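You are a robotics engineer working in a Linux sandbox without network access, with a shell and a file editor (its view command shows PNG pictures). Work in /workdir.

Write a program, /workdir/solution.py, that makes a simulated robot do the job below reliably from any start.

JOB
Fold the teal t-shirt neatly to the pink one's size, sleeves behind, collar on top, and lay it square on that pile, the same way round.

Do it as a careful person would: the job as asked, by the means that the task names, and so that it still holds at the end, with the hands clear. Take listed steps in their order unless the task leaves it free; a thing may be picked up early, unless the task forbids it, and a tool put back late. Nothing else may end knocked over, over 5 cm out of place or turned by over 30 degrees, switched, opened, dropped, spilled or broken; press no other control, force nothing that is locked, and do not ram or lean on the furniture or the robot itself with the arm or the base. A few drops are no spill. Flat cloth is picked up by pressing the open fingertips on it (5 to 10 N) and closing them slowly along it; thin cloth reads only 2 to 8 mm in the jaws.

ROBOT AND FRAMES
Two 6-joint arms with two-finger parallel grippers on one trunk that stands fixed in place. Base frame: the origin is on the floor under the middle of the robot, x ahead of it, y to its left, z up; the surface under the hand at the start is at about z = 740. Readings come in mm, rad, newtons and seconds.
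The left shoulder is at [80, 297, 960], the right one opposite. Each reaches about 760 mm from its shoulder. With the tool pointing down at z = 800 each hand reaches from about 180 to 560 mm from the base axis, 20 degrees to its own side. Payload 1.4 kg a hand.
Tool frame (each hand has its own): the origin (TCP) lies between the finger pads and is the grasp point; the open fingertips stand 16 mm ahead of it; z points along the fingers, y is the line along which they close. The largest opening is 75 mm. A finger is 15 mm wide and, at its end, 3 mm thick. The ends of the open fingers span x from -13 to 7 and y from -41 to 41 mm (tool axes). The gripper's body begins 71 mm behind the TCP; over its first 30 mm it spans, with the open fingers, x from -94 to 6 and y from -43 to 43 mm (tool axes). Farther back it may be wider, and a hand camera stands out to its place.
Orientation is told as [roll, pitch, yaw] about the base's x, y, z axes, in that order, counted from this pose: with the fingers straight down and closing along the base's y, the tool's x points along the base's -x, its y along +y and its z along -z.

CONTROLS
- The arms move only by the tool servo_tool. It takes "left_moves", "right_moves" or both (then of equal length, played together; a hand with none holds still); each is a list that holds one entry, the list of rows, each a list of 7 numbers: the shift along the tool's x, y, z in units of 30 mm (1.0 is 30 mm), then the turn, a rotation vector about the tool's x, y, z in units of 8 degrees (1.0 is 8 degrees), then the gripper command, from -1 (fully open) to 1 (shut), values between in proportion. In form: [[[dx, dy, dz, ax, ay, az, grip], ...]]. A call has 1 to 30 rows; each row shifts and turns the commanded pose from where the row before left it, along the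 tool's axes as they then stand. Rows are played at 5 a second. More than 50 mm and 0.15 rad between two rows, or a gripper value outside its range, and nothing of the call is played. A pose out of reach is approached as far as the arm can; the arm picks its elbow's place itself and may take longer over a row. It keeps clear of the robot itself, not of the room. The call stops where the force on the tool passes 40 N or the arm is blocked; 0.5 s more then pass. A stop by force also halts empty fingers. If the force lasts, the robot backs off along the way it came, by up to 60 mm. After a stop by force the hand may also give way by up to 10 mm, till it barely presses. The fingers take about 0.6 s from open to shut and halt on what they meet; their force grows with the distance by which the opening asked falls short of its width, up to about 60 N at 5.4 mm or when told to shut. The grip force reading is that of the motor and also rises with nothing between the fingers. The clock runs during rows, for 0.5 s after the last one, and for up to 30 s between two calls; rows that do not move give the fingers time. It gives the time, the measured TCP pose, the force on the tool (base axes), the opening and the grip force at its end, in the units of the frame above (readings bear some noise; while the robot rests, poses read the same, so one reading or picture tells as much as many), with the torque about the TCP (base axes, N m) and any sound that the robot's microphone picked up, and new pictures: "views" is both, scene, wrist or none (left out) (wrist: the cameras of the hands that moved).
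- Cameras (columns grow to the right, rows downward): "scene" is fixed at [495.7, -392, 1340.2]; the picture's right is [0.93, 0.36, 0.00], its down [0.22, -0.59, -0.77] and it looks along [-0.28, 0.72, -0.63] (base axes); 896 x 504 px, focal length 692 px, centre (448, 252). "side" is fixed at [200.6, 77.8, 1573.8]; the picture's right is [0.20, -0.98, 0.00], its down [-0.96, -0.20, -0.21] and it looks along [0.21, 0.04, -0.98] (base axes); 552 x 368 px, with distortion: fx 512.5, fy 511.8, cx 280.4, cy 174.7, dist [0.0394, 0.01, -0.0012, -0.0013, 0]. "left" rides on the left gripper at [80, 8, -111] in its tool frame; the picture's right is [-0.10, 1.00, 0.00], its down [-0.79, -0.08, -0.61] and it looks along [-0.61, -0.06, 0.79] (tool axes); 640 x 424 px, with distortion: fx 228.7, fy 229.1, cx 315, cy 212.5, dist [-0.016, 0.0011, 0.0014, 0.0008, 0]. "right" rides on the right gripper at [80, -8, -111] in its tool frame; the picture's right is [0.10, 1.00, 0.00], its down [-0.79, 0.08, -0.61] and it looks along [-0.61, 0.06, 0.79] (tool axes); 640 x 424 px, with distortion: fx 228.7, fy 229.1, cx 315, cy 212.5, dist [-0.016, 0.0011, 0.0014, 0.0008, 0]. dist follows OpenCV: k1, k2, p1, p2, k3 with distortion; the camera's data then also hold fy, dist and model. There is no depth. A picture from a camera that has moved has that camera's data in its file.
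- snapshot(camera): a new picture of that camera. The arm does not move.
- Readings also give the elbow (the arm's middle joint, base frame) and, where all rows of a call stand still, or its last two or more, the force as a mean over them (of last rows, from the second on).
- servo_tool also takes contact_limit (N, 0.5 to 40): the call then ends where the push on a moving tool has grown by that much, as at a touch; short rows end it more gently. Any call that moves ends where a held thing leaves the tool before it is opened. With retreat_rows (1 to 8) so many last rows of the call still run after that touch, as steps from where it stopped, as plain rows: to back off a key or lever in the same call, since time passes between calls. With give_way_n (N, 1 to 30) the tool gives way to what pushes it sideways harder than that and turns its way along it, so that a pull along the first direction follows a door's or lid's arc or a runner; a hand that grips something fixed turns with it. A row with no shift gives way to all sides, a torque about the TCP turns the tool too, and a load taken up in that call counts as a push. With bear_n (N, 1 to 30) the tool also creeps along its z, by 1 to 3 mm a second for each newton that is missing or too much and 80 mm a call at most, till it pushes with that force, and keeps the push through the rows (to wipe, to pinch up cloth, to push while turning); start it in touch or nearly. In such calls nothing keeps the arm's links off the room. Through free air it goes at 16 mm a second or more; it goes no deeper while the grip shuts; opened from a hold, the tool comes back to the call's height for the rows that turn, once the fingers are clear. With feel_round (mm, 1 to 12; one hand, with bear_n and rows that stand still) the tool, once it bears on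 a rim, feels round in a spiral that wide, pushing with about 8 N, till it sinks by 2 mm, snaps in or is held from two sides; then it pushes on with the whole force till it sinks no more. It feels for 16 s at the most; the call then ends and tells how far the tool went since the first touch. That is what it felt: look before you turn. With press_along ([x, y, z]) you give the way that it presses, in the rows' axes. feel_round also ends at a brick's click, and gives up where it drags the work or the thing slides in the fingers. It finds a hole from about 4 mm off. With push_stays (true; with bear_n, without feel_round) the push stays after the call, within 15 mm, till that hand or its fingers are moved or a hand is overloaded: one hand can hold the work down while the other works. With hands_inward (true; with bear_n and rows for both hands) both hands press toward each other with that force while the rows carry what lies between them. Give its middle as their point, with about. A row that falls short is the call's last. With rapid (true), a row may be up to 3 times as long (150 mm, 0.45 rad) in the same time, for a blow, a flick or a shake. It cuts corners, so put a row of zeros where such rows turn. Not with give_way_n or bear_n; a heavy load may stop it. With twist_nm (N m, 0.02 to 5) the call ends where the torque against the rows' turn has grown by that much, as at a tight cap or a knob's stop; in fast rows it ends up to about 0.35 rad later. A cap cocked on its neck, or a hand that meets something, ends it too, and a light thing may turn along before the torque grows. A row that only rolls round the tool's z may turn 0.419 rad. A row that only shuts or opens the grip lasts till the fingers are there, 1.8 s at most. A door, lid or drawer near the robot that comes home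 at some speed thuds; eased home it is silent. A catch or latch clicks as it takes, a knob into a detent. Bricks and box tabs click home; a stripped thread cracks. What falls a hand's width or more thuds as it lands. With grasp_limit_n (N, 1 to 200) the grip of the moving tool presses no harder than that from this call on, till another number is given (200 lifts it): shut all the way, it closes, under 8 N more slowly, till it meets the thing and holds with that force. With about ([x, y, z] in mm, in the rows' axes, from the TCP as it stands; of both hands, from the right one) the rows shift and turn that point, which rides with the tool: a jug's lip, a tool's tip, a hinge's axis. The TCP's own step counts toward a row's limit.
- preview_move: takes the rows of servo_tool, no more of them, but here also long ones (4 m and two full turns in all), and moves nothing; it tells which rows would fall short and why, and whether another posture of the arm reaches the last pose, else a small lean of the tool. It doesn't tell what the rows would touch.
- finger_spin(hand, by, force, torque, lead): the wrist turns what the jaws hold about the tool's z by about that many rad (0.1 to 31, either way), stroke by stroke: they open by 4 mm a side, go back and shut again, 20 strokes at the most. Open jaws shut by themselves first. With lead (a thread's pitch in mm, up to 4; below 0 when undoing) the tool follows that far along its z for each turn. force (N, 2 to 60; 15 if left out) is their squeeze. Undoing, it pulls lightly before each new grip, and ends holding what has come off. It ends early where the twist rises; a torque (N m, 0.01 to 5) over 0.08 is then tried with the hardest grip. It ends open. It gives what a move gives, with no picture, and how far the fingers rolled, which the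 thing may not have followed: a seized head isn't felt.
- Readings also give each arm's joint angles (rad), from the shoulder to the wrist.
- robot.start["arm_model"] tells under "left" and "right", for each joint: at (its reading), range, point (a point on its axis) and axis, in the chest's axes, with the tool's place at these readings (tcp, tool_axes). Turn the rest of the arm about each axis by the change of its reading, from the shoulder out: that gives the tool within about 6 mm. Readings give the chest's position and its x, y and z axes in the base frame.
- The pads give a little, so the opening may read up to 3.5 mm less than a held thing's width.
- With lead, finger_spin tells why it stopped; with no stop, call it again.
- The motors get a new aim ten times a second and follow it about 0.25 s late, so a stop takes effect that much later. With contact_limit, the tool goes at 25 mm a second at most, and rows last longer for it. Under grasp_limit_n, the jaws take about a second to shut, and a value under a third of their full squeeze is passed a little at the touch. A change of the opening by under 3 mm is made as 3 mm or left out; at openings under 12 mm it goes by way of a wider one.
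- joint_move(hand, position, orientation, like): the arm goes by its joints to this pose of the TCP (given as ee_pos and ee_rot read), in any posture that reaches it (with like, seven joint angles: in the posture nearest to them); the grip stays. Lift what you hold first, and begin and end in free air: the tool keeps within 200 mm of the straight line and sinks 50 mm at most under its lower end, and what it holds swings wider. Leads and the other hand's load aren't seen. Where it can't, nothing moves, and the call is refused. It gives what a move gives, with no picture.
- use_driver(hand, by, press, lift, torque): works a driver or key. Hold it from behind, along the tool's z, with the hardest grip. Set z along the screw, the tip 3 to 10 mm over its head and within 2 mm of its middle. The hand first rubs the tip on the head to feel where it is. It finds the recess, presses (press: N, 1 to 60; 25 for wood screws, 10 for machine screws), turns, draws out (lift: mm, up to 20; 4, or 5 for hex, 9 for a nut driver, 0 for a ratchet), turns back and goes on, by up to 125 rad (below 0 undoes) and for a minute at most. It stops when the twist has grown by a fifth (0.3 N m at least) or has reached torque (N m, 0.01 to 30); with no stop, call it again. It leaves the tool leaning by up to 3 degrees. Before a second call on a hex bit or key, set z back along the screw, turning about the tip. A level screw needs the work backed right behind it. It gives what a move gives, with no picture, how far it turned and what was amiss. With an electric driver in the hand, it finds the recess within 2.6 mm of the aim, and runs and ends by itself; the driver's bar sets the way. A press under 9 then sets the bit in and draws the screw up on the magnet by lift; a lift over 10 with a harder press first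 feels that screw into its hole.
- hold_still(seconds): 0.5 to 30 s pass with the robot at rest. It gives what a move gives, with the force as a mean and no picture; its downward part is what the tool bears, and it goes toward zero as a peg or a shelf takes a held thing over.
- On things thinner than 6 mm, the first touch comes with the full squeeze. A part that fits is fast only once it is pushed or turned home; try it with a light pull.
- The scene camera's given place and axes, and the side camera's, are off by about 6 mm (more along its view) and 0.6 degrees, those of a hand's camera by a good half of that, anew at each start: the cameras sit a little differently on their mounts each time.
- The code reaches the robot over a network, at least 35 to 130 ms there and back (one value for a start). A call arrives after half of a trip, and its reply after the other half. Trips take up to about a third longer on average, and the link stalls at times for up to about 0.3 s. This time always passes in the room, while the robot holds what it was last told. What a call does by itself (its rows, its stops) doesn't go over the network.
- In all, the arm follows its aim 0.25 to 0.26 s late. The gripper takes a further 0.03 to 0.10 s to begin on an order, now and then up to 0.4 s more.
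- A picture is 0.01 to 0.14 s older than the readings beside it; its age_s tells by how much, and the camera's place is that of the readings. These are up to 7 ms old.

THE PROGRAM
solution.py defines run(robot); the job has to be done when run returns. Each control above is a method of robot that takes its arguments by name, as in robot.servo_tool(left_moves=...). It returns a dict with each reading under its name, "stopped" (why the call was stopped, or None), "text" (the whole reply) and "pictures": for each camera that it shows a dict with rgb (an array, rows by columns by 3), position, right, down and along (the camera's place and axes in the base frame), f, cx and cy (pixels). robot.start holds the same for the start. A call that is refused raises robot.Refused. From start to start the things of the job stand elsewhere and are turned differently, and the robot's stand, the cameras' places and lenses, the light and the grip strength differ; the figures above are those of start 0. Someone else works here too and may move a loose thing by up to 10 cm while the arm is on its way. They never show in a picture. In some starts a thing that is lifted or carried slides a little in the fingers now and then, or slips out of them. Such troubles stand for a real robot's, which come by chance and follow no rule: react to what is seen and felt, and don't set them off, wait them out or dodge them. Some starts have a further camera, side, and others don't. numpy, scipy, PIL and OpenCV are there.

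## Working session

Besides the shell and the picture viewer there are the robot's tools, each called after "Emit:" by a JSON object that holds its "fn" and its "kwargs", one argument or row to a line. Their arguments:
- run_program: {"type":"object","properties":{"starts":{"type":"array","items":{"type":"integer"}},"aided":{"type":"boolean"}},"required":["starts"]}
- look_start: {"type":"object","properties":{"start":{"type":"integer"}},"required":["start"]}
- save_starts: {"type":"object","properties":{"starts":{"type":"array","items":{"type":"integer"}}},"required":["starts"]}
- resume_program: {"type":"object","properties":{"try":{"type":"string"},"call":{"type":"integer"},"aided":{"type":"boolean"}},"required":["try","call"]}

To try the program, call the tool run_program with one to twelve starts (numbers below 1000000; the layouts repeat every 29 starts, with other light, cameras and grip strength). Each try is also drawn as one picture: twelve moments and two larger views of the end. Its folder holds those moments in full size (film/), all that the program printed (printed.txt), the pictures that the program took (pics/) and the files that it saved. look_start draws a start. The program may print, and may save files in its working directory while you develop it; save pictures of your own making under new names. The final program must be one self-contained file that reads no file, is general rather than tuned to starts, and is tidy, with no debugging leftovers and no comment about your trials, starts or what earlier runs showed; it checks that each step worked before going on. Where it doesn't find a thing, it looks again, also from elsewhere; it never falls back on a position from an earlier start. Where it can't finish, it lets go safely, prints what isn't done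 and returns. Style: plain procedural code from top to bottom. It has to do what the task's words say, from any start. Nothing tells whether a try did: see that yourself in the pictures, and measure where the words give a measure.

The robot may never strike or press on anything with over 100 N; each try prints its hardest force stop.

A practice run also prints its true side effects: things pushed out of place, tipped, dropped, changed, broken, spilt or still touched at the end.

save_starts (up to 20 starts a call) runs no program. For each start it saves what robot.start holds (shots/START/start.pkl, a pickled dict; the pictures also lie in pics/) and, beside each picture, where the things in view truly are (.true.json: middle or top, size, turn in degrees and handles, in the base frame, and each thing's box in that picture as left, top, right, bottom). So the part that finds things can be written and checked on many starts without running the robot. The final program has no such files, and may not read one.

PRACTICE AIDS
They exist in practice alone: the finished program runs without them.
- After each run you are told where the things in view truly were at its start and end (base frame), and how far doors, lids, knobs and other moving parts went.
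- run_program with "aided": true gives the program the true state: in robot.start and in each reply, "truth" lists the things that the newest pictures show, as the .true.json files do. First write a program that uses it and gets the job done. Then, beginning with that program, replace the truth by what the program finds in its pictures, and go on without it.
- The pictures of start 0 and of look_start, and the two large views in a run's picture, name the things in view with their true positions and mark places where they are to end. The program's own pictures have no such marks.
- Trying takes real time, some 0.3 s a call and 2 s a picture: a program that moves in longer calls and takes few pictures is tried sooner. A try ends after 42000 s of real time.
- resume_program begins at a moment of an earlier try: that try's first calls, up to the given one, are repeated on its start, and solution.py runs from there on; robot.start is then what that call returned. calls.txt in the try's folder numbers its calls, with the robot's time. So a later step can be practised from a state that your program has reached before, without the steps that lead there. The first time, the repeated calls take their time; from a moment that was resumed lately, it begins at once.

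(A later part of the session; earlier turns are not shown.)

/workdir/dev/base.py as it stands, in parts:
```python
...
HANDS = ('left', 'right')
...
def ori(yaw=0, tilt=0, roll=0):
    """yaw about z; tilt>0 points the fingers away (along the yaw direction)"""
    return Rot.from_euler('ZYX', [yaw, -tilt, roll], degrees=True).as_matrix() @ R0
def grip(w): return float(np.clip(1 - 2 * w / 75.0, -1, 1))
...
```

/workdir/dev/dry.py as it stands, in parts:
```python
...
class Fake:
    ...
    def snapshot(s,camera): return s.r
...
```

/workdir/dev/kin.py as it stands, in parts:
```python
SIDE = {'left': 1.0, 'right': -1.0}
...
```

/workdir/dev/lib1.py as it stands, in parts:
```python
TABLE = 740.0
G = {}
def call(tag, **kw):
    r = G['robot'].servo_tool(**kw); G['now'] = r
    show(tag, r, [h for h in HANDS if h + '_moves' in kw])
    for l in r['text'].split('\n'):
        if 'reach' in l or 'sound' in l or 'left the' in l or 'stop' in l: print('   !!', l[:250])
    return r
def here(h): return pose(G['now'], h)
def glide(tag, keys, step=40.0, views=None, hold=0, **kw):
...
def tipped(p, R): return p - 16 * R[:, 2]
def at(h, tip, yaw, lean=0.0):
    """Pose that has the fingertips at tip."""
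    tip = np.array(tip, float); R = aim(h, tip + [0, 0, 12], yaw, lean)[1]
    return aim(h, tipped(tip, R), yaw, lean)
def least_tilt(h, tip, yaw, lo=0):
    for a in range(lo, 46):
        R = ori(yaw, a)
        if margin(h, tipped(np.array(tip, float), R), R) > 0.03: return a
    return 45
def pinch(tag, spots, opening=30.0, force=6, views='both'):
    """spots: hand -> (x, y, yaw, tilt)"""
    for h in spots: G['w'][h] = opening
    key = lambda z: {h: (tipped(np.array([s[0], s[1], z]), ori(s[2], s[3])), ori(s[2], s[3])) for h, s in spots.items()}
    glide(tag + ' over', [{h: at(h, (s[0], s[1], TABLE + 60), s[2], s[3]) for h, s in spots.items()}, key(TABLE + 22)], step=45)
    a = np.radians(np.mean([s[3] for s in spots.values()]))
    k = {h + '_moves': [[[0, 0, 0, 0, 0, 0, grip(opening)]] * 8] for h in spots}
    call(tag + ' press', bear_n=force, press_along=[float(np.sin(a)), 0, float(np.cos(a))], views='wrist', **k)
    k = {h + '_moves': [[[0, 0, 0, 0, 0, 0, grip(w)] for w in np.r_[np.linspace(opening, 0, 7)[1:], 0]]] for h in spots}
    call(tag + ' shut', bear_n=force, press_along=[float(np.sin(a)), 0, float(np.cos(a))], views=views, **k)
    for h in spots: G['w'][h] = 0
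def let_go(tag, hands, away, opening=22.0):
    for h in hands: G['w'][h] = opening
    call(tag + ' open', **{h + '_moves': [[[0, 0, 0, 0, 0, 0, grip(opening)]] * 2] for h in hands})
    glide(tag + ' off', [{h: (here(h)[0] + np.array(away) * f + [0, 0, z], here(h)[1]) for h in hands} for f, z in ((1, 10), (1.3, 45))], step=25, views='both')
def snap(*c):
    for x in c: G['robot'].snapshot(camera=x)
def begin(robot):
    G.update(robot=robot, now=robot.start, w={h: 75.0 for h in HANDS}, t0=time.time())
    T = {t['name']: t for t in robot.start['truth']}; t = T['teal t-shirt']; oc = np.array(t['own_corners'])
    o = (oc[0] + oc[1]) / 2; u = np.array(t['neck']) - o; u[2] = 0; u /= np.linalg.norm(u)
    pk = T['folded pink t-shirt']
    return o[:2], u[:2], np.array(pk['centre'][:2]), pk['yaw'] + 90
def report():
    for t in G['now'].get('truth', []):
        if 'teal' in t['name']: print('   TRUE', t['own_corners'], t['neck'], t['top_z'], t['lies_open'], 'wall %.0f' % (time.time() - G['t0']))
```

View /workdir/pics/m.png

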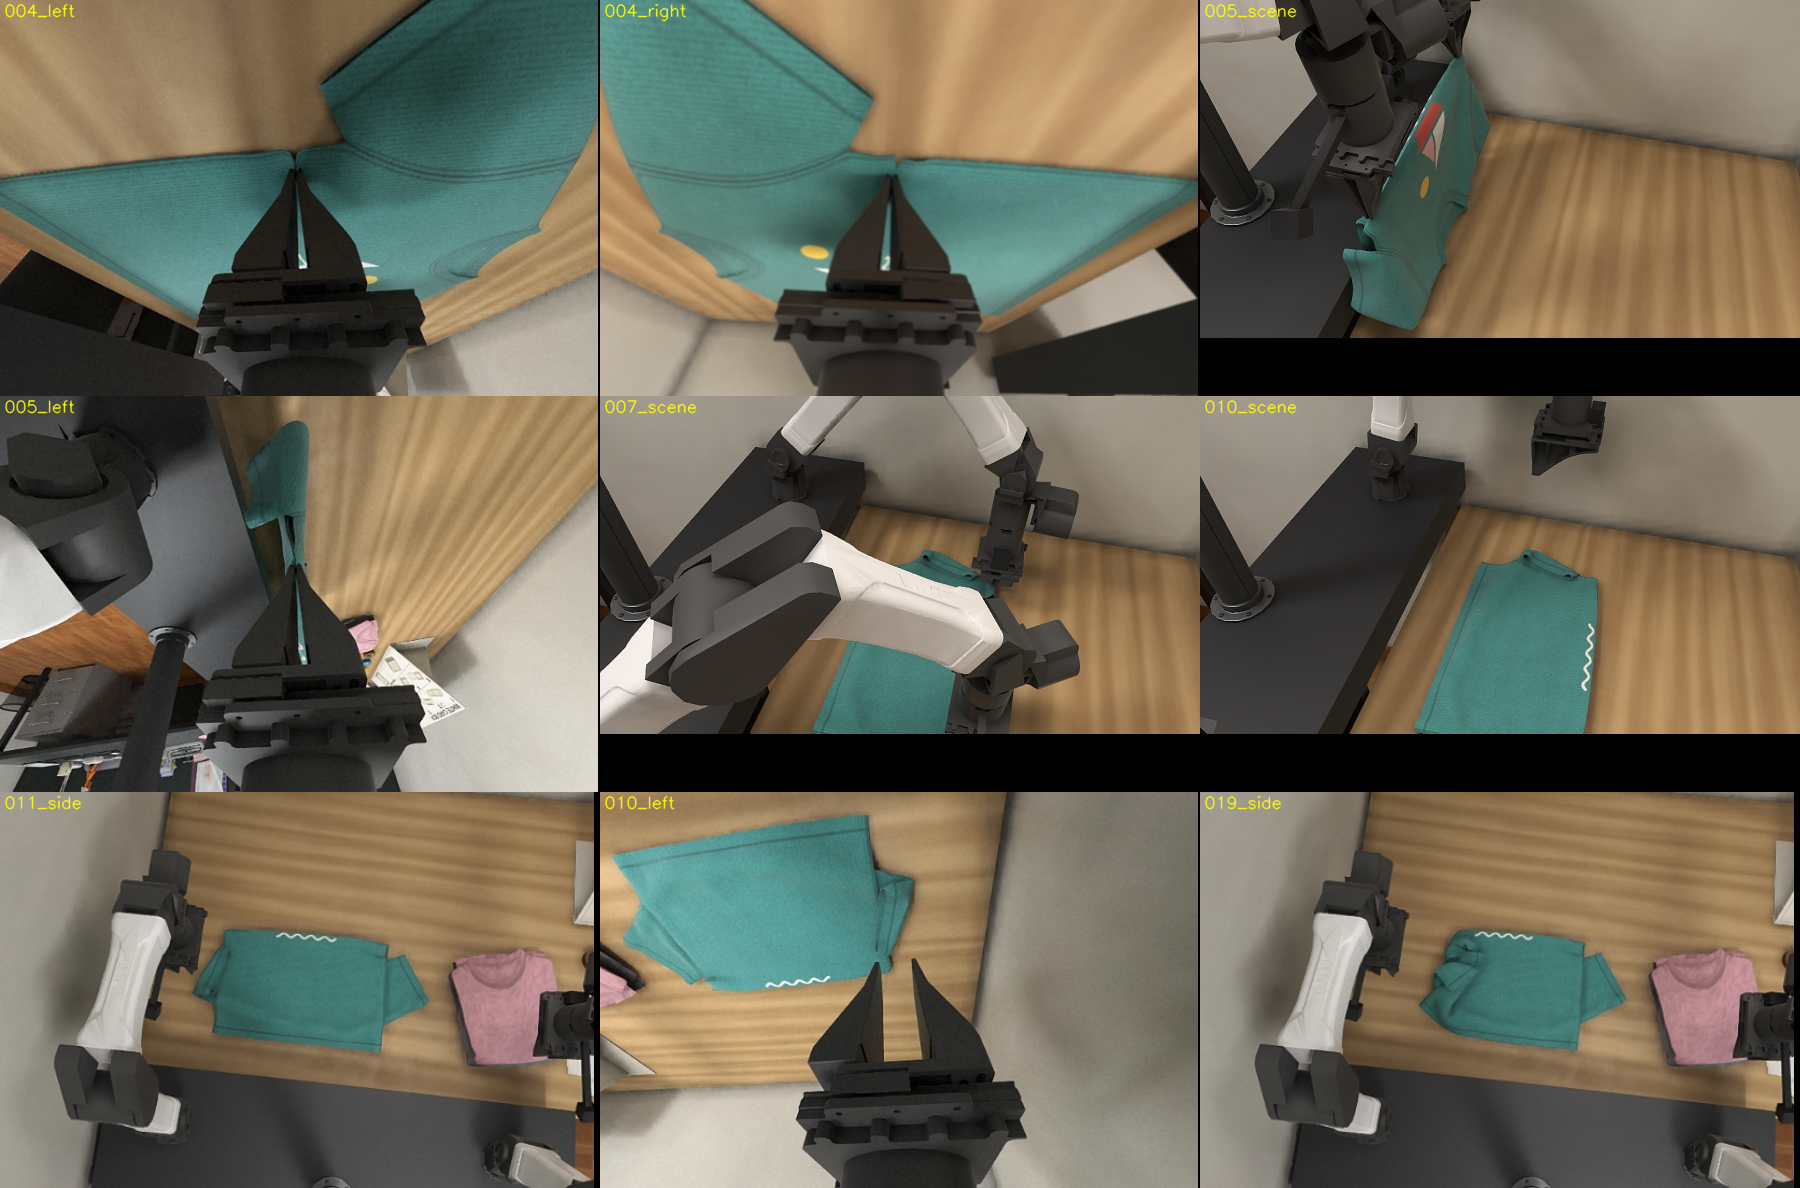

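```bash
cd /workdir; python3 - <<'E'
s=open('dev/lib1.py').read()
s="import os\nLOG = open('log.txt', 'w')\ndef print(*a): LOG.write(' '.join(str(x) for x in a) + '\\n'); LOG.flush()\n"+s
a=s.index("def pinch("); b=s.index("def let_go(")
s=s[:a]+'''def pinch(tag, spots, opening=30.0, force=6, views='both'):
    """spots: hand -> (x, y, yaw, tilt)"""
    for h in spots: G['w'][h] = opening
    key = lambda z: {h: (tipped(np.array([s[0], s[1], z]), ori(s[2], s[3])), ori(s[2], s[3])) for h, s in spots.items()}
    glide(tag + ' over', [{h: at(h, (s[0], s[1], TABLE + 70), s[2], s[3]) for h, s in spots.items()}, key(TABLE + 24)], step=45)
    tilts = [s[3] for s in spots.values()]
    for group in ([list(spots)] if max(tilts) - min(tilts) < 8 else [[h] for h in spots]):
        a = np.radians(np.mean([spots[h][3] for h in group])); along = [float(np.sin(a)), 0, float(np.cos(a))]
        k = {h + '_moves': [[[0, 0, 0, 0, 0, 0, grip(opening)]] * 9] for h in group}
        call(tag + ' press', bear_n=force, press_along=along, **k)
        k = {h + '_moves': [[[0, 0, 0, 0, 0, 0, grip(w)] for w in np.r_[np.linspace(opening, 0, 7)[1:], 0]]] for h in group}
        call(tag + ' shut', bear_n=force, press_along=along, views=views, **k)
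    for h in spots: G['w'][h] = 0
def teal():
    t = [t for t in G['now']['truth'] if 'teal' in t['name']][0]
    return np.array(t['own_corners'])[:, :2], np.array(t['neck'])[:2]
def carried(src, dst, p):
    """Where the rigid motion src -> dst takes p."""
    src, dst = np.array(src, float), np.array(dst, float); z = lambda a: a[..., 0] + 1j * a[..., 1]
    a, b = z(src), z(dst); r = np.sum((b - b.mean()) * np.conj(a - a.mean())); r /= abs(r)
    q = (z(np.array(p, float)) - a.mean()) * r + b.mean(); return np.array([q.real, q.imag]), np.degrees(np.angle(r))
'''+s[b:]
s=s.replace("def snap(*c):\n    for x in c: G['robot'].snapshot(camera=x)","def snap(*c):\n    for x in c: G['robot'].snapshot(camera=x)\n    report()")
open('dev/lib1.py','w').write(s)
E
cat > dev/e3.py <<'E'
L, Rr = 'left', 'right'
def park():
    glide('park', [{L: at(L, (300, 300, 950), 0), Rr: at(Rr, (250, -330, 950), 0)}], step=48, views='both'); snap('side')
def carry(grasp, turn, pile, pyaw, drop=245):
    """grasp: hand -> (x, y, yaw, tilt); turn: the turn that brings the fold edge along y"""
    pinch('C', grasp)
    a0, b0 = np.array(grasp[L][:2]), np.array(grasp[Rr][:2]); c = (a0 + b0) / 2; half = (a0 - b0) / 2 * 1.02
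    def key(c, z, a=0):
        v = Rot.from_euler('z', a, degrees=True).as_matrix()[:2, :2] @ half
        return {L: at(L, (*(c + v), z), a + grasp[L][2], grasp[L][3]), Rr: at(Rr, (*(c - v), z), a + grasp[Rr][2], grasp[Rr][3])}
    d = np.array([np.cos(np.radians(pyaw)), np.sin(np.radians(pyaw))]); H = 781 + drop + 20
    glide('C lift', [key(c, TABLE + 60), key(c, TABLE + 180), key(c, H + 10)], step=25, views='both'); snap('side')
    f = pile + d * 118; a = turn + pyaw; m = np.array([400., -120])
    glide('C over', [key((c + m) / 2, H, a * 0.4), key(m, H, a * 0.8), key((m + f) / 2, H, a), key(f, H, a)], step=25, views='both', hold=2); snap('side')
    glide('C lay', [key(f - d * 4, H - 35, a), key(f - d * 80, H - 105, a), key(f - d * 150, 880, a)], step=25, views='both')
    glide('C lay', [key(f - d * 210, 822, a), key(f - d * 228, 798, a)], step=20, views='both'); report()
    let_go('C', HANDS, (*(-d * 18), 0)); report()
    glide('end', [{L: at(L, (300, 100, 950), 0), Rr: at(Rr, (pile[0] - 20, pile[1], 930), 0)}], step=48, views='both'); snap('side')
    glide('end', [{Rr: at(Rr, (220, -480, 980), 0)}], step=48, views='both'); snap('side')
def under_nf(tag, far, near, xs, y, sgn, yend):
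    sf = SIDE[far]; G_ = {far: (xs[1], y, -sf * 15, max(5, least_tilt(far, (xs[1], y, TABLE), -sf * 15))), near: (xs[0], y, sf * 15, 25)}
    pinch(tag, G_)
    key = lambda y, z: {far: at(far, (xs[1] + 2, y, TABLE + z), *G_[far][2:]), near: at(near, (xs[0] - 2, y, TABLE + z), *G_[near][2:])}
    top = yend - sgn * 180
    glide(tag + ' lift', [key(y + (top - y) * 0.1, 55), key(y + (top - y) * 0.5, 140), key(top, 192)], step=25, views='both', hold=1); snap('side')
    glide(tag + ' lay', [key(top + sgn * 8, 160), key(yend - sgn * 80, 88), key(yend - sgn * 15, 28), key(yend, 14)], step=22, views='both'); report()
    let_go(tag, HANDS, (0, sgn * 20, 0)); snap('side')
def half_first(o, pile, pyaw):
    x = o[0] + 248
    pinch('H', {L: (x, o[1] + 160, -90, 10), Rr: (x, o[1] - 160, 90, 10)})
    key = lambda x, z: {L: at(L, (x, o[1] + 162, TABLE + z), -90, 10), Rr: at(Rr, (x, o[1] - 162, TABLE + z), 90, 10)}
    glide('H lift', [key(x + 10, 70), key(x + 70, 200), key(545, 278)], step=25, views='both', hold=2); snap('side')
    glide('H lay', [key(540, 238), key(410, 120), key(305, 27), key(285, 12)], step=25, views='both'); report()
    let_go('H', HANDS, (-20, 0, 0)); park()
    oc, neck = teal(); xs = (neck[0] - 205, neck[0] - 35); yc = (oc[0, 1] + oc[1, 1]) / 2
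    glide('pre', [{L: at(L, (280, 150, 880), -15, 20), Rr: at(Rr, (500, -150, 880), 15)}], step=48)
    under_nf('A', Rr, L, xs, yc - 107, -1, -110)
    glide('swap', [{L: at(L, (300, 250, 880), 0), Rr: at(Rr, (400, -250, 880), 0)}], step=48, views='both'); snap('side')
    glide('swap', [{L: at(L, (500, 200, 860), -15, 5), Rr: at(Rr, (280, -100, 860), 15, 20)}], step=48)
    oc, neck = teal(); xs = (neck[0] - 205, neck[0] - 35)
    under_nf('B', L, Rr, xs, oc[0, 1] - 75, 1, 130)
    park(); oc, neck = teal()
    carry({L: (neck[0] - 208, neck[1] + 72, -90, 32), Rr: (neck[0] - 208, neck[1] - 72, 78, 32)}, 0, pile, pyaw, 235)
def sideways(o, pile, pyaw, zlay):
    n0 = np.array([o[0] + 35, o[1] - 107])
    glide('pre', [{L: at(L, (400, 280, 950), 0), Rr: at(Rr, (260, -30, 900), 10)}], step=48)
    pinch('A1', {Rr: (*n0, 10, 0)})
    glide('A1 pull', [{Rr: at(Rr, (n0[0], n0[1] - 15, TABLE + 70), 10)}, {Rr: at(Rr, (n0[0] + 10, -110, TABLE + 170), 30)}], step=25, views='both'); snap('side')
    oc, neck = teal(); f0, a = carried([(387, -274), (484, 0)], [oc[2], neck], (442, -107)); print('shoulder', f0, a)
    yf = a - 10; tf = least_tilt(L, (*f0, TABLE), yf)
    pinch('A2', {L: (*f0, yf, tf)})
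    yc = 85; span = 205
    def key(x, z, a=90, y=yc):
        d = span * np.array([np.cos(np.radians(a)), np.sin(np.radians(a))]); c = np.array([x, y])
        return {L: at(L, (*(c + d), TABLE + z), a - 10, 0), Rr: at(Rr, (*(c - d), TABLE + z), a, 0)}
    n1 = here(Rr)[0][:2]; c = (n1 + f0) / 2; a0 = np.degrees(np.arctan2(*(f0 - n1)[::-1]))
    glide('A lift', [{L: at(L, (*f0, TABLE + 60), yf, tf), Rr: here(Rr)}, key(c[0] + 10, 190, a0 + 5, c[1] + 15), key(400, 300, (a0 + 90) / 2, 50), key(400, 395)], step=25, views='both')
    if zlay:
        glide('A top', [key(455, 392)], step=20, views='both', hold=3); snap('side')
        glide('A lay1', [key(450, 365), key(370, 290), key(285, 207)], step=22, views='both'); snap('side')
        glide('A lay2', [key(305, 187), key(420, 90), key(485, 27), key(500, 13)], step=22, views='both'); report()
        let_go('A', HANDS, (20, 0, 0)); park()
    else:
        glide('A top', [key(210, 392)], step=20, views='both', hold=3); snap('side')
        glide('A lay1', [key(215, 365), key(390, 195)], step=25, views='both'); snap('side')
        glide('A lay2', [key(505, 88), key(570, 27), key(585, 13)], step=22, views='both'); report()
        let_go('A', HANDS, (20, 0, 0)); park()
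        oc, neck = teal()
        f0, a = carried([(387, 274), (484, 0)], [oc[3], neck], (442, 107)); n0 = oc[0] + [75, 35]
        pinch('B', {L: (*f0, 80, 0), Rr: (*n0, 90, 0)})
        k2 = lambda dx, z: {L: at(L, (f0[0] + dx, f0[1] + 2, TABLE + z), 80), Rr: at(Rr, (f0[0] + dx, n0[1] - 2, TABLE + z), 90)}
        top = 465 - f0[0]; end = 285 - f0[0]
        glide('B lift', [k2(top * 0.1, 55), k2(top * 0.5, 140), k2(top, 190)], step=25, views='both', hold=1); snap('side')
        glide('B lay', [k2(top - 8, 160), k2(end + 80, 86), k2(end + 15, 27), k2(end, 13)], step=22, views='both'); report()
        let_go('B', HANDS, (-20, 0, 0)); park()
    oc, neck = teal(); y = neck[1] - 236; x = neck[0]
    glide('pre', [{L: at(L, (300, 200, 900), 0, 25), Rr: at(Rr, (430, -130, 900), 130)}], step=48)
    carry({L: (x - 82, y, -5, 30), Rr: (x + 82, y, 160, 0)}, -90, pile, pyaw)
def run(robot):
    o, u, pile, pyaw = begin(robot); print(os.getcwd(), os.listdir('.'))
    k = int(round(pile[0]))
    if k in (396, 310): half_first(o, pile, pyaw)
    else: sideways(o, pile, pyaw, k == 339)
E
cat dev/base.py dev/kin.py dev/lib1.py dev/e3.py > solution.py; cd /tmp; for s in 21 26 5; do python3 /workdir/dev/dry.py $s 2>&1 | tail -3;  grep -E "margin|shoulder" log.txt | cut -c1-150; echo; done
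```

```text
   margin A off left [0.14, -1.0, -1.0, -1.0]
   margin B over left [0.32, 0.36, 0.39, 0.36, 0.32, 0.27, 0.21, 0.14, 0.06, 0.03, 0.0, -0.02]
   margin B over right [0.83, 0.94, 1.03, 1.05, 1.06, 0.99, 0.79, 0.54, 0.17, -1.0, -1.0, -1.0]
   margin B lift right [-1.0, -1.0, -0.0, 0.12, 0.17, 0.2, 0.22, 0.22, 0.27, 0.41, 0.52, 0.58, 0.59, 0.59, 0.59, 0.59]
   margin B off right [0.0, -1.0, -1.0, -1.0]
   margin park right [-0.12, 0.44, 0.71, 0.74, 0.73, 0.71, 0.67, 0.61, 0.54, 0.45, 0.36, 0.27, 0.23]
   margin C off left [0.12, 0.1, 0.02, -0.04]

shoulder [629.  -12.5] 0.06557047849158754
   margin A top left [0.08, 0.1, 0.11, 0.12, 0.12, 0.1, 0.08, 0.05, 0.0, -0.08, -0.14, -0.14, -0.14, -0.14]
   margin A lay1 left [-0.08, 0.04, 0.15, 0.21, 0.25, 0.28, 0.31, 0.33, 0.33, 0.33, 0.31, 0.28, 0.26]
   margin A off left [-0.21, -1.0, -1.0, -1.0]
   margin A off right [-0.23, -1.0, -1.0, -1.0]
   margin park left [-1.0, -0.11, 0.21, 0.28, 0.32, 0.34, 0.35, 0.36, 0.35, 0.34, 0.32, 0.3, 0.26, 0.24]
   margin park right [-1.0, 0.14, 0.41, 0.46, 0.49, 0.5, 0.5, 0.48, 0.46, 0.43, 0.38, 0.33, 0.27, 0.23]
   margin B over left [0.26, 0.3, 0.34, 0.37, 0.4, 0.43, 0.45, 0.47, 0.49, 0.5, 0.51, 0.51, 0.49, 0.36, 0.18, -0.1, -1.0, -1.0, -1.0, -1.0, -1.0]
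   margin B over right [0.26, 0.34, 0.43, 0.52, 0.62, 0.71, 0.8, 0.88, 0.95, 1.0, 1.03, 1.01, 0.83, 0.6, 0.28, -1.0, -1.0, -1.0, -1.0, -1.0, -1.0]
   margin B lift left [-1.0, -1.0, -1.0, -1.0, -1.0, -1.0, -1.0, -1.0, -1.0, -1.0, -1.0, -1.0, -0.04, 0.06, 0.14, 0.19, 0.22, 0.2, 0.13, 0.11, 0.13, 0
   margin B lift right [-1.0, -1.0, -1.0, -1.0, -1.0, -1.0, -1.0, -1.0, -1.0, -1.0, -1.0, -1.0, -1.0, -1.0, -1.0, -1.0, -1.0, -1.0, -1.0, -1.0, -1.0, 
   margin C over left [0.71, 0.78, 0.86, 0.96, 1.08, 1.17, 1.14, 0.96, 0.75, 0.46, 0.02, -1.0, -1.0, -1.0, -1.0, -1.0, -1.0, -1.0, -1.0]
   margin C over right [0.26, 0.23, 0.21, 0.2, 0.18, 0.16, 0.15, 0.14, 0.13, 0.13, 0.01, -1.0, -1.0, -1.0, -1.0, -1.0, -1.0, -1.0, -1.0]
   margin C lift left [-1.0, -1.0, -1.0, -1.0, -1.0, -1.0, -1.0, 0.08, 0.14, 0.17, 0.17, 0.16, 0.13, 0.15, 0.16, 0.16, 0.13, 0.09, 0.06]
   margin C lift right [-1.0, -1.0, -1.0, -1.0, -1.0, -1.0, -1.0, -0.0, 0.09, 0.12, 0.12, 0.12, 0.12, 0.12, 0.12, 0.12, 0.12, 0.1, 0.07]

shoulder [629.  -12.5] 0.06557047849158754
   margin C over left [0.71, 0.78, 0.86, 0.96, 1.08, 1.17, 1.14, 0.96, 0.75, 0.46, 0.02, -1.0, -1.0, -1.0, -1.0, -1.0, -1.0, -1.0, -1.0]
   margin C over right [0.26, 0.23, 0.21, 0.2, 0.18, 0.16, 0.15, 0.14, 0.13, 0.13, 0.01, -1.0, -1.0, -1.0, -1.0, -1.0, -1.0, -1.0, -1.0]
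   margin C lift left [-1.0, -1.0, -1.0, -1.0, -1.0, -1.0, -1.0, 0.08, 0.14, 0.17, 0.17, 0.16, 0.13, 0.15, 0.16, 0.16, 0.13, 0.09, 0.06]
   margin C lift right [-1.0, -1.0, -1.0, -1.0, -1.0, -1.0, -1.0, -0.0, 0.09, 0.12, 0.12, 0.12, 0.12, 0.12, 0.12, 0.12, 0.12, 0.1, 0.07]
```

```bash
cd /workdir; ls; ls dev runs; cat dev/base.py dev/kin.py dev/lib1.py
```

```text
dev
pics
runs
shots
solution.py
start0
summ.py
dev:
base.py
dry.py
e1.py
e2.py
e3.py
kin.py
lib1.py
mont.py
t1.py
t2.py
t3.py
t4.py
t5.py
vis.py

runs:
002_start1
004_start0
005_start19
005_start21
005_start26
import time, pickle
import numpy as np, cv2
from scipy.spatial.transform import Rotation as Rot, Slerp
np.set_printoptions(precision=1, suppress=True, linewidth=200)
R0 = np.diag([-1.0, 1.0, -1.0])
HANDS = ('left', 'right')
def pose(r, h):
    return np.array(r[h + '_ee_pos'], float), Rot.from_euler('xyz', r[h + '_ee_rot']).as_matrix() @ R0
def ori(yaw=0, tilt=0, roll=0):
    """yaw about z; tilt>0 points the fingers away (along the yaw direction)"""
    return Rot.from_euler('ZYX', [yaw, -tilt, roll], degrees=True).as_matrix() @ R0
def grip(w): return float(np.clip(1 - 2 * w / 75.0, -1, 1))
def rows_for(p0, Ra, path):
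    rows = []
    for p, R, w in path:
        rows.append([*(Ra.T @ (p - p0) / 30.0), *(Rot.from_matrix(Ra.T @ R).as_rotvec() / np.radians(8)), grip(w)])
        p0, Ra = p, R
    return [[float(v) for v in r] for r in rows]
def line(p0, Ra, p1, Rb, w, n):
    rv = Rot.from_matrix(Ra.T @ Rb).as_rotvec()
    return [(p0 + (p1 - p0) * t, Ra @ Rot.from_rotvec(rv * t).as_matrix(), w) for t in np.arange(1, n + 1) / n]
def show(tag, r, hands=HANDS):
    for h in hands:
        print('%-10s t=%.1f %s' % (tag, r['clock'], h[0]), np.array(r[h + '_ee_pos']), np.degrees(r[h + '_ee_rot']), 'F', np.array(r[h + '_ft_force']), 'w', r[h + '_grip_width'], 'gf', r[h + '_grasp_force'], r['stopped'] or '')
SIDE = {'left': 1.0, 'right': -1.0}
def ik(h, p, R):
    """Joint angles (turn, shoulder, elbow, wrist pitch, wrist side, roll), wrist point; None if too far."""
    z, x = R[:, 2], R[:, 0]
    w = p - 166 * z - 44 * x - [60, 300 * SIDE[h], 960]
    q1 = np.arctan2(w[1], w[0]); e = np.array([np.cos(q1), np.sin(q1), 0]); a = np.array([-e[1], e[0], 0])
    q5 = np.arcsin(np.clip(z @ a, -1, 1)); pitch = np.arctan2(z @ e, z[2]) % (2 * np.pi)
    r, up = w @ e - 20 - 74 * np.sin(pitch), w[2] - 74 * np.cos(pitch)
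    d = np.hypot(r, up); c = (d * d - 264 ** 2 - 252.3 ** 2) / (2 * 264 * 252.3)
    if abs(c) > 1: return None
    bend = np.arccos(c); q2 = np.arctan2(r, up) - np.arctan2(252.3 * np.sin(bend), 264 + 252.3 * c)
    q3 = bend + 0.24; q4 = pitch - q2 - q3
    b = np.cos(pitch) * e - np.sin(pitch) * np.array([0, 0, 1.])
    q6 = np.arctan2(np.cross(b, x) @ z, b @ x)
    return np.array([q1, q2, q3, q4, q5, q6])
def margin(h, p, R):
    q = ik(h, p, R)
    if q is None: return -1.0
    return min(q[2] - 0.5, 3.0 - q[2], 1.5 - abs(q[3]), 1.45 - abs(q[4]), 2.0 - abs(q[5]), 2.0 - q[1])
def leaned(yaw, lean, toward):
    """Tool with that yaw, its fingers leaning by lean degrees toward the compass direction toward."""
    t = np.radians(toward)
    return Rot.from_rotvec(np.radians(lean) * np.array([np.sin(t), -np.cos(t), 0])).as_matrix() @ ori(yaw)
def radial(h, p): return np.degrees(np.arctan2(p[1] - 300 * SIDE[h], p[0] - 60))
import os
LOG = open('log.txt', 'w')
def print(*a): LOG.write(' '.join(str(x) for x in a) + '\n'); LOG.flush()
TABLE = 740.0
G = {}
def call(tag, **kw):
    r = G['robot'].servo_tool(**kw); G['now'] = r
    show(tag, r, [h for h in HANDS if h + '_moves' in kw])
    for l in r['text'].split('\n'):
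        if 'reach' in l or 'sound' in l or 'left the' in l or 'stop' in l: print('   !!', l[:250])
    return r
def here(h): return pose(G['now'], h)
def glide(tag, keys, step=40.0, views=None, hold=0, **kw):
    hands = list(keys[0]); poses = {h: [here(h)] + [k[h] for k in keys] for h in hands}
    cost = [max(max(np.linalg.norm(poses[h][i + 1][0] - poses[h][i][0]) / step, Rot.from_matrix(poses[h][i][1].T @ poses[h][i + 1][1]).magnitude() / 0.13) for h in hands) + 1e-6 for i in range(len(keys))]
    s = np.r_[0, np.cumsum(cost)]; n = int(np.ceil(s[-1])) + 1
    v = np.ones(n); v[0] = v[-1] = 0.5
    t = np.minimum(np.cumsum(v) / v.sum() * s[-1], s[-1]); t = np.r_[t, [t[-1]] * hold]
    path = {}
    for h in hands:
        P = np.array([p for p, R in poses[h]]); Rs = Slerp(s, Rot.from_matrix([R for p, R in poses[h]]))(t).as_matrix()
        path[h] = [(np.array([np.interp(x, s, P[:, k]) for k in range(3)]), R, G['w'][h]) for x, R in zip(t, Rs)]
        m = [margin(h, p, R) for p, R, w in path[h]]
        if min(m) < -0.02: print('   margin', tag, h, np.round(m, 2).tolist())
    for i in range(0, len(t), 30):
        k = {h + '_moves': [rows_for(*(here(h) if i == 0 else path[h][i - 1][:2]), path[h][i:i + 30])] for h in hands}
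        if views and i + 30 >= len(t): k['views'] = views
        r = call(tag, **k, **kw)
    print('      err', {h: np.round(here(h)[0] - keys[-1][h][0], 1).tolist() for h in hands})
    return r
def aim(h, p, yaw, lean0=0.0, toward0=None):
    """Least extra lean along the arm that brings the pose within reach."""
    base = leaned(yaw, lean0, yaw if toward0 is None else toward0); best = None
    t = np.radians(radial(h, p)); ax = np.array([np.sin(t), -np.cos(t), 0])
    for a in range(0, 95, 2):
        R = Rot.from_rotvec(np.radians(a) * ax).as_matrix() @ base; q = ik(h, p, R)
        if q is not None and abs(q[5]) > 1.9: R = R @ Rot.from_rotvec([0, 0, np.clip(q[5], -1.9, 1.9) - q[5]]).as_matrix()
        m = margin(h, p, R)
        if m > 0.04: return p, R
        if best is None or m > best[0]: best = (m, R)
    return p, best[1]
def tipped(p, R): return p - 16 * R[:, 2]
def at(h, tip, yaw, lean=0.0):
    """Pose that has the fingertips at tip."""
    tip = np.array(tip, float); R = aim(h, tip + [0, 0, 12], yaw, lean)[1]
    return aim(h, tipped(tip, R), yaw, lean)
def least_tilt(h, tip, yaw, lo=0):
    for a in range(lo, 46):
        R = ori(yaw, a)
        if margin(h, tipped(np.array(tip, float), R), R) > 0.03: return a
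    return 45
def pinch(tag, spots, opening=30.0, force=6, views='both'):
    """spots: hand -> (x, y, yaw, tilt)"""
    for h in spots: G['w'][h] = opening
    key = lambda z: {h: (tipped(np.array([s[0], s[1], z]), ori(s[2], s[3])), ori(s[2], s[3])) for h, s in spots.items()}
    glide(tag + ' over', [{h: at(h, (s[0], s[1], TABLE + 70), s[2], s[3]) for h, s in spots.items()}, key(TABLE + 24)], step=45)
    tilts = [s[3] for s in spots.values()]
    for group in ([list(spots)] if max(tilts) - min(tilts) < 8 else [[h] for h in spots]):
        a = np.radians(np.mean([spots[h][3] for h in group])); along = [float(np.sin(a)), 0, float(np.cos(a))]
        k = {h + '_moves': [[[0, 0, 0, 0, 0, 0, grip(opening)]] * 9] for h in group}
        call(tag + ' press', bear_n=force, press_along=along, **k)
        k = {h + '_moves': [[[0, 0, 0, 0, 0, 0, grip(w)] for w in np.r_[np.linspace(opening, 0, 7)[1:], 0]]] for h in group}
        call(tag + ' shut', bear_n=force, press_along=along, views=views, **k)
    for h in spots: G['w'][h] = 0
def teal():
    t = [t for t in G['now']['truth'] if 'teal' in t['name']][0]
    return np.array(t['own_corners'])[:, :2], np.array(t['neck'])[:2]
def carried(src, dst, p):
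    """Where the rigid motion src -> dst takes p."""
    src, dst = np.array(src, float), np.array(dst, float); z = lambda a: a[..., 0] + 1j * a[..., 1]
    a, b = z(src), z(dst); r = np.sum((b - b.mean()) * np.conj(a - a.mean())); r /= abs(r)
    q = (z(np.array(p, float)) - a.mean()) * r + b.mean(); return np.array([q.real, q.imag]), np.degrees(np.angle(r))
def let_go(tag, hands, away, opening=22.0):
    for h in hands: G['w'][h] = opening
    call(tag + ' open', **{h + '_moves': [[[0, 0, 0, 0, 0, 0, grip(opening)]] * 2] for h in hands})
    glide(tag + ' off', [{h: (here(h)[0] + np.array(away) * f + [0, 0, z], here(h)[1]) for h in hands} for f, z in ((1, 10), (1.3, 45))], step=25, views='both')
def snap(*c):
    for x in c: G['robot'].snapshot(camera=x)
    report()
def begin(robot):
    G.update(robot=robot, now=robot.start, w={h: 75.0 for h in HANDS}, t0=time.time())
    T = {t['name']: t for t in robot.start['truth']}; t = T['teal t-shirt']; oc = np.array(t['own_corners'])
    o = (oc[0] + oc[1]) / 2; u = np.array(t['neck']) - o; u[2] = 0; u /= np.linalg.norm(u)
    pk = T['folded pink t-shirt']
    return o[:2], u[:2], np.array(pk['centre'][:2]), pk['yaw'] + 90
def report():
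    for t in G['now'].get('truth', []):
        if 'teal' in t['name']: print('   TRUE', t['own_corners'], t['neck'], t['top_z'], t['lies_open'], 'wall %.0f' % (time.time() - G['t0']))
```

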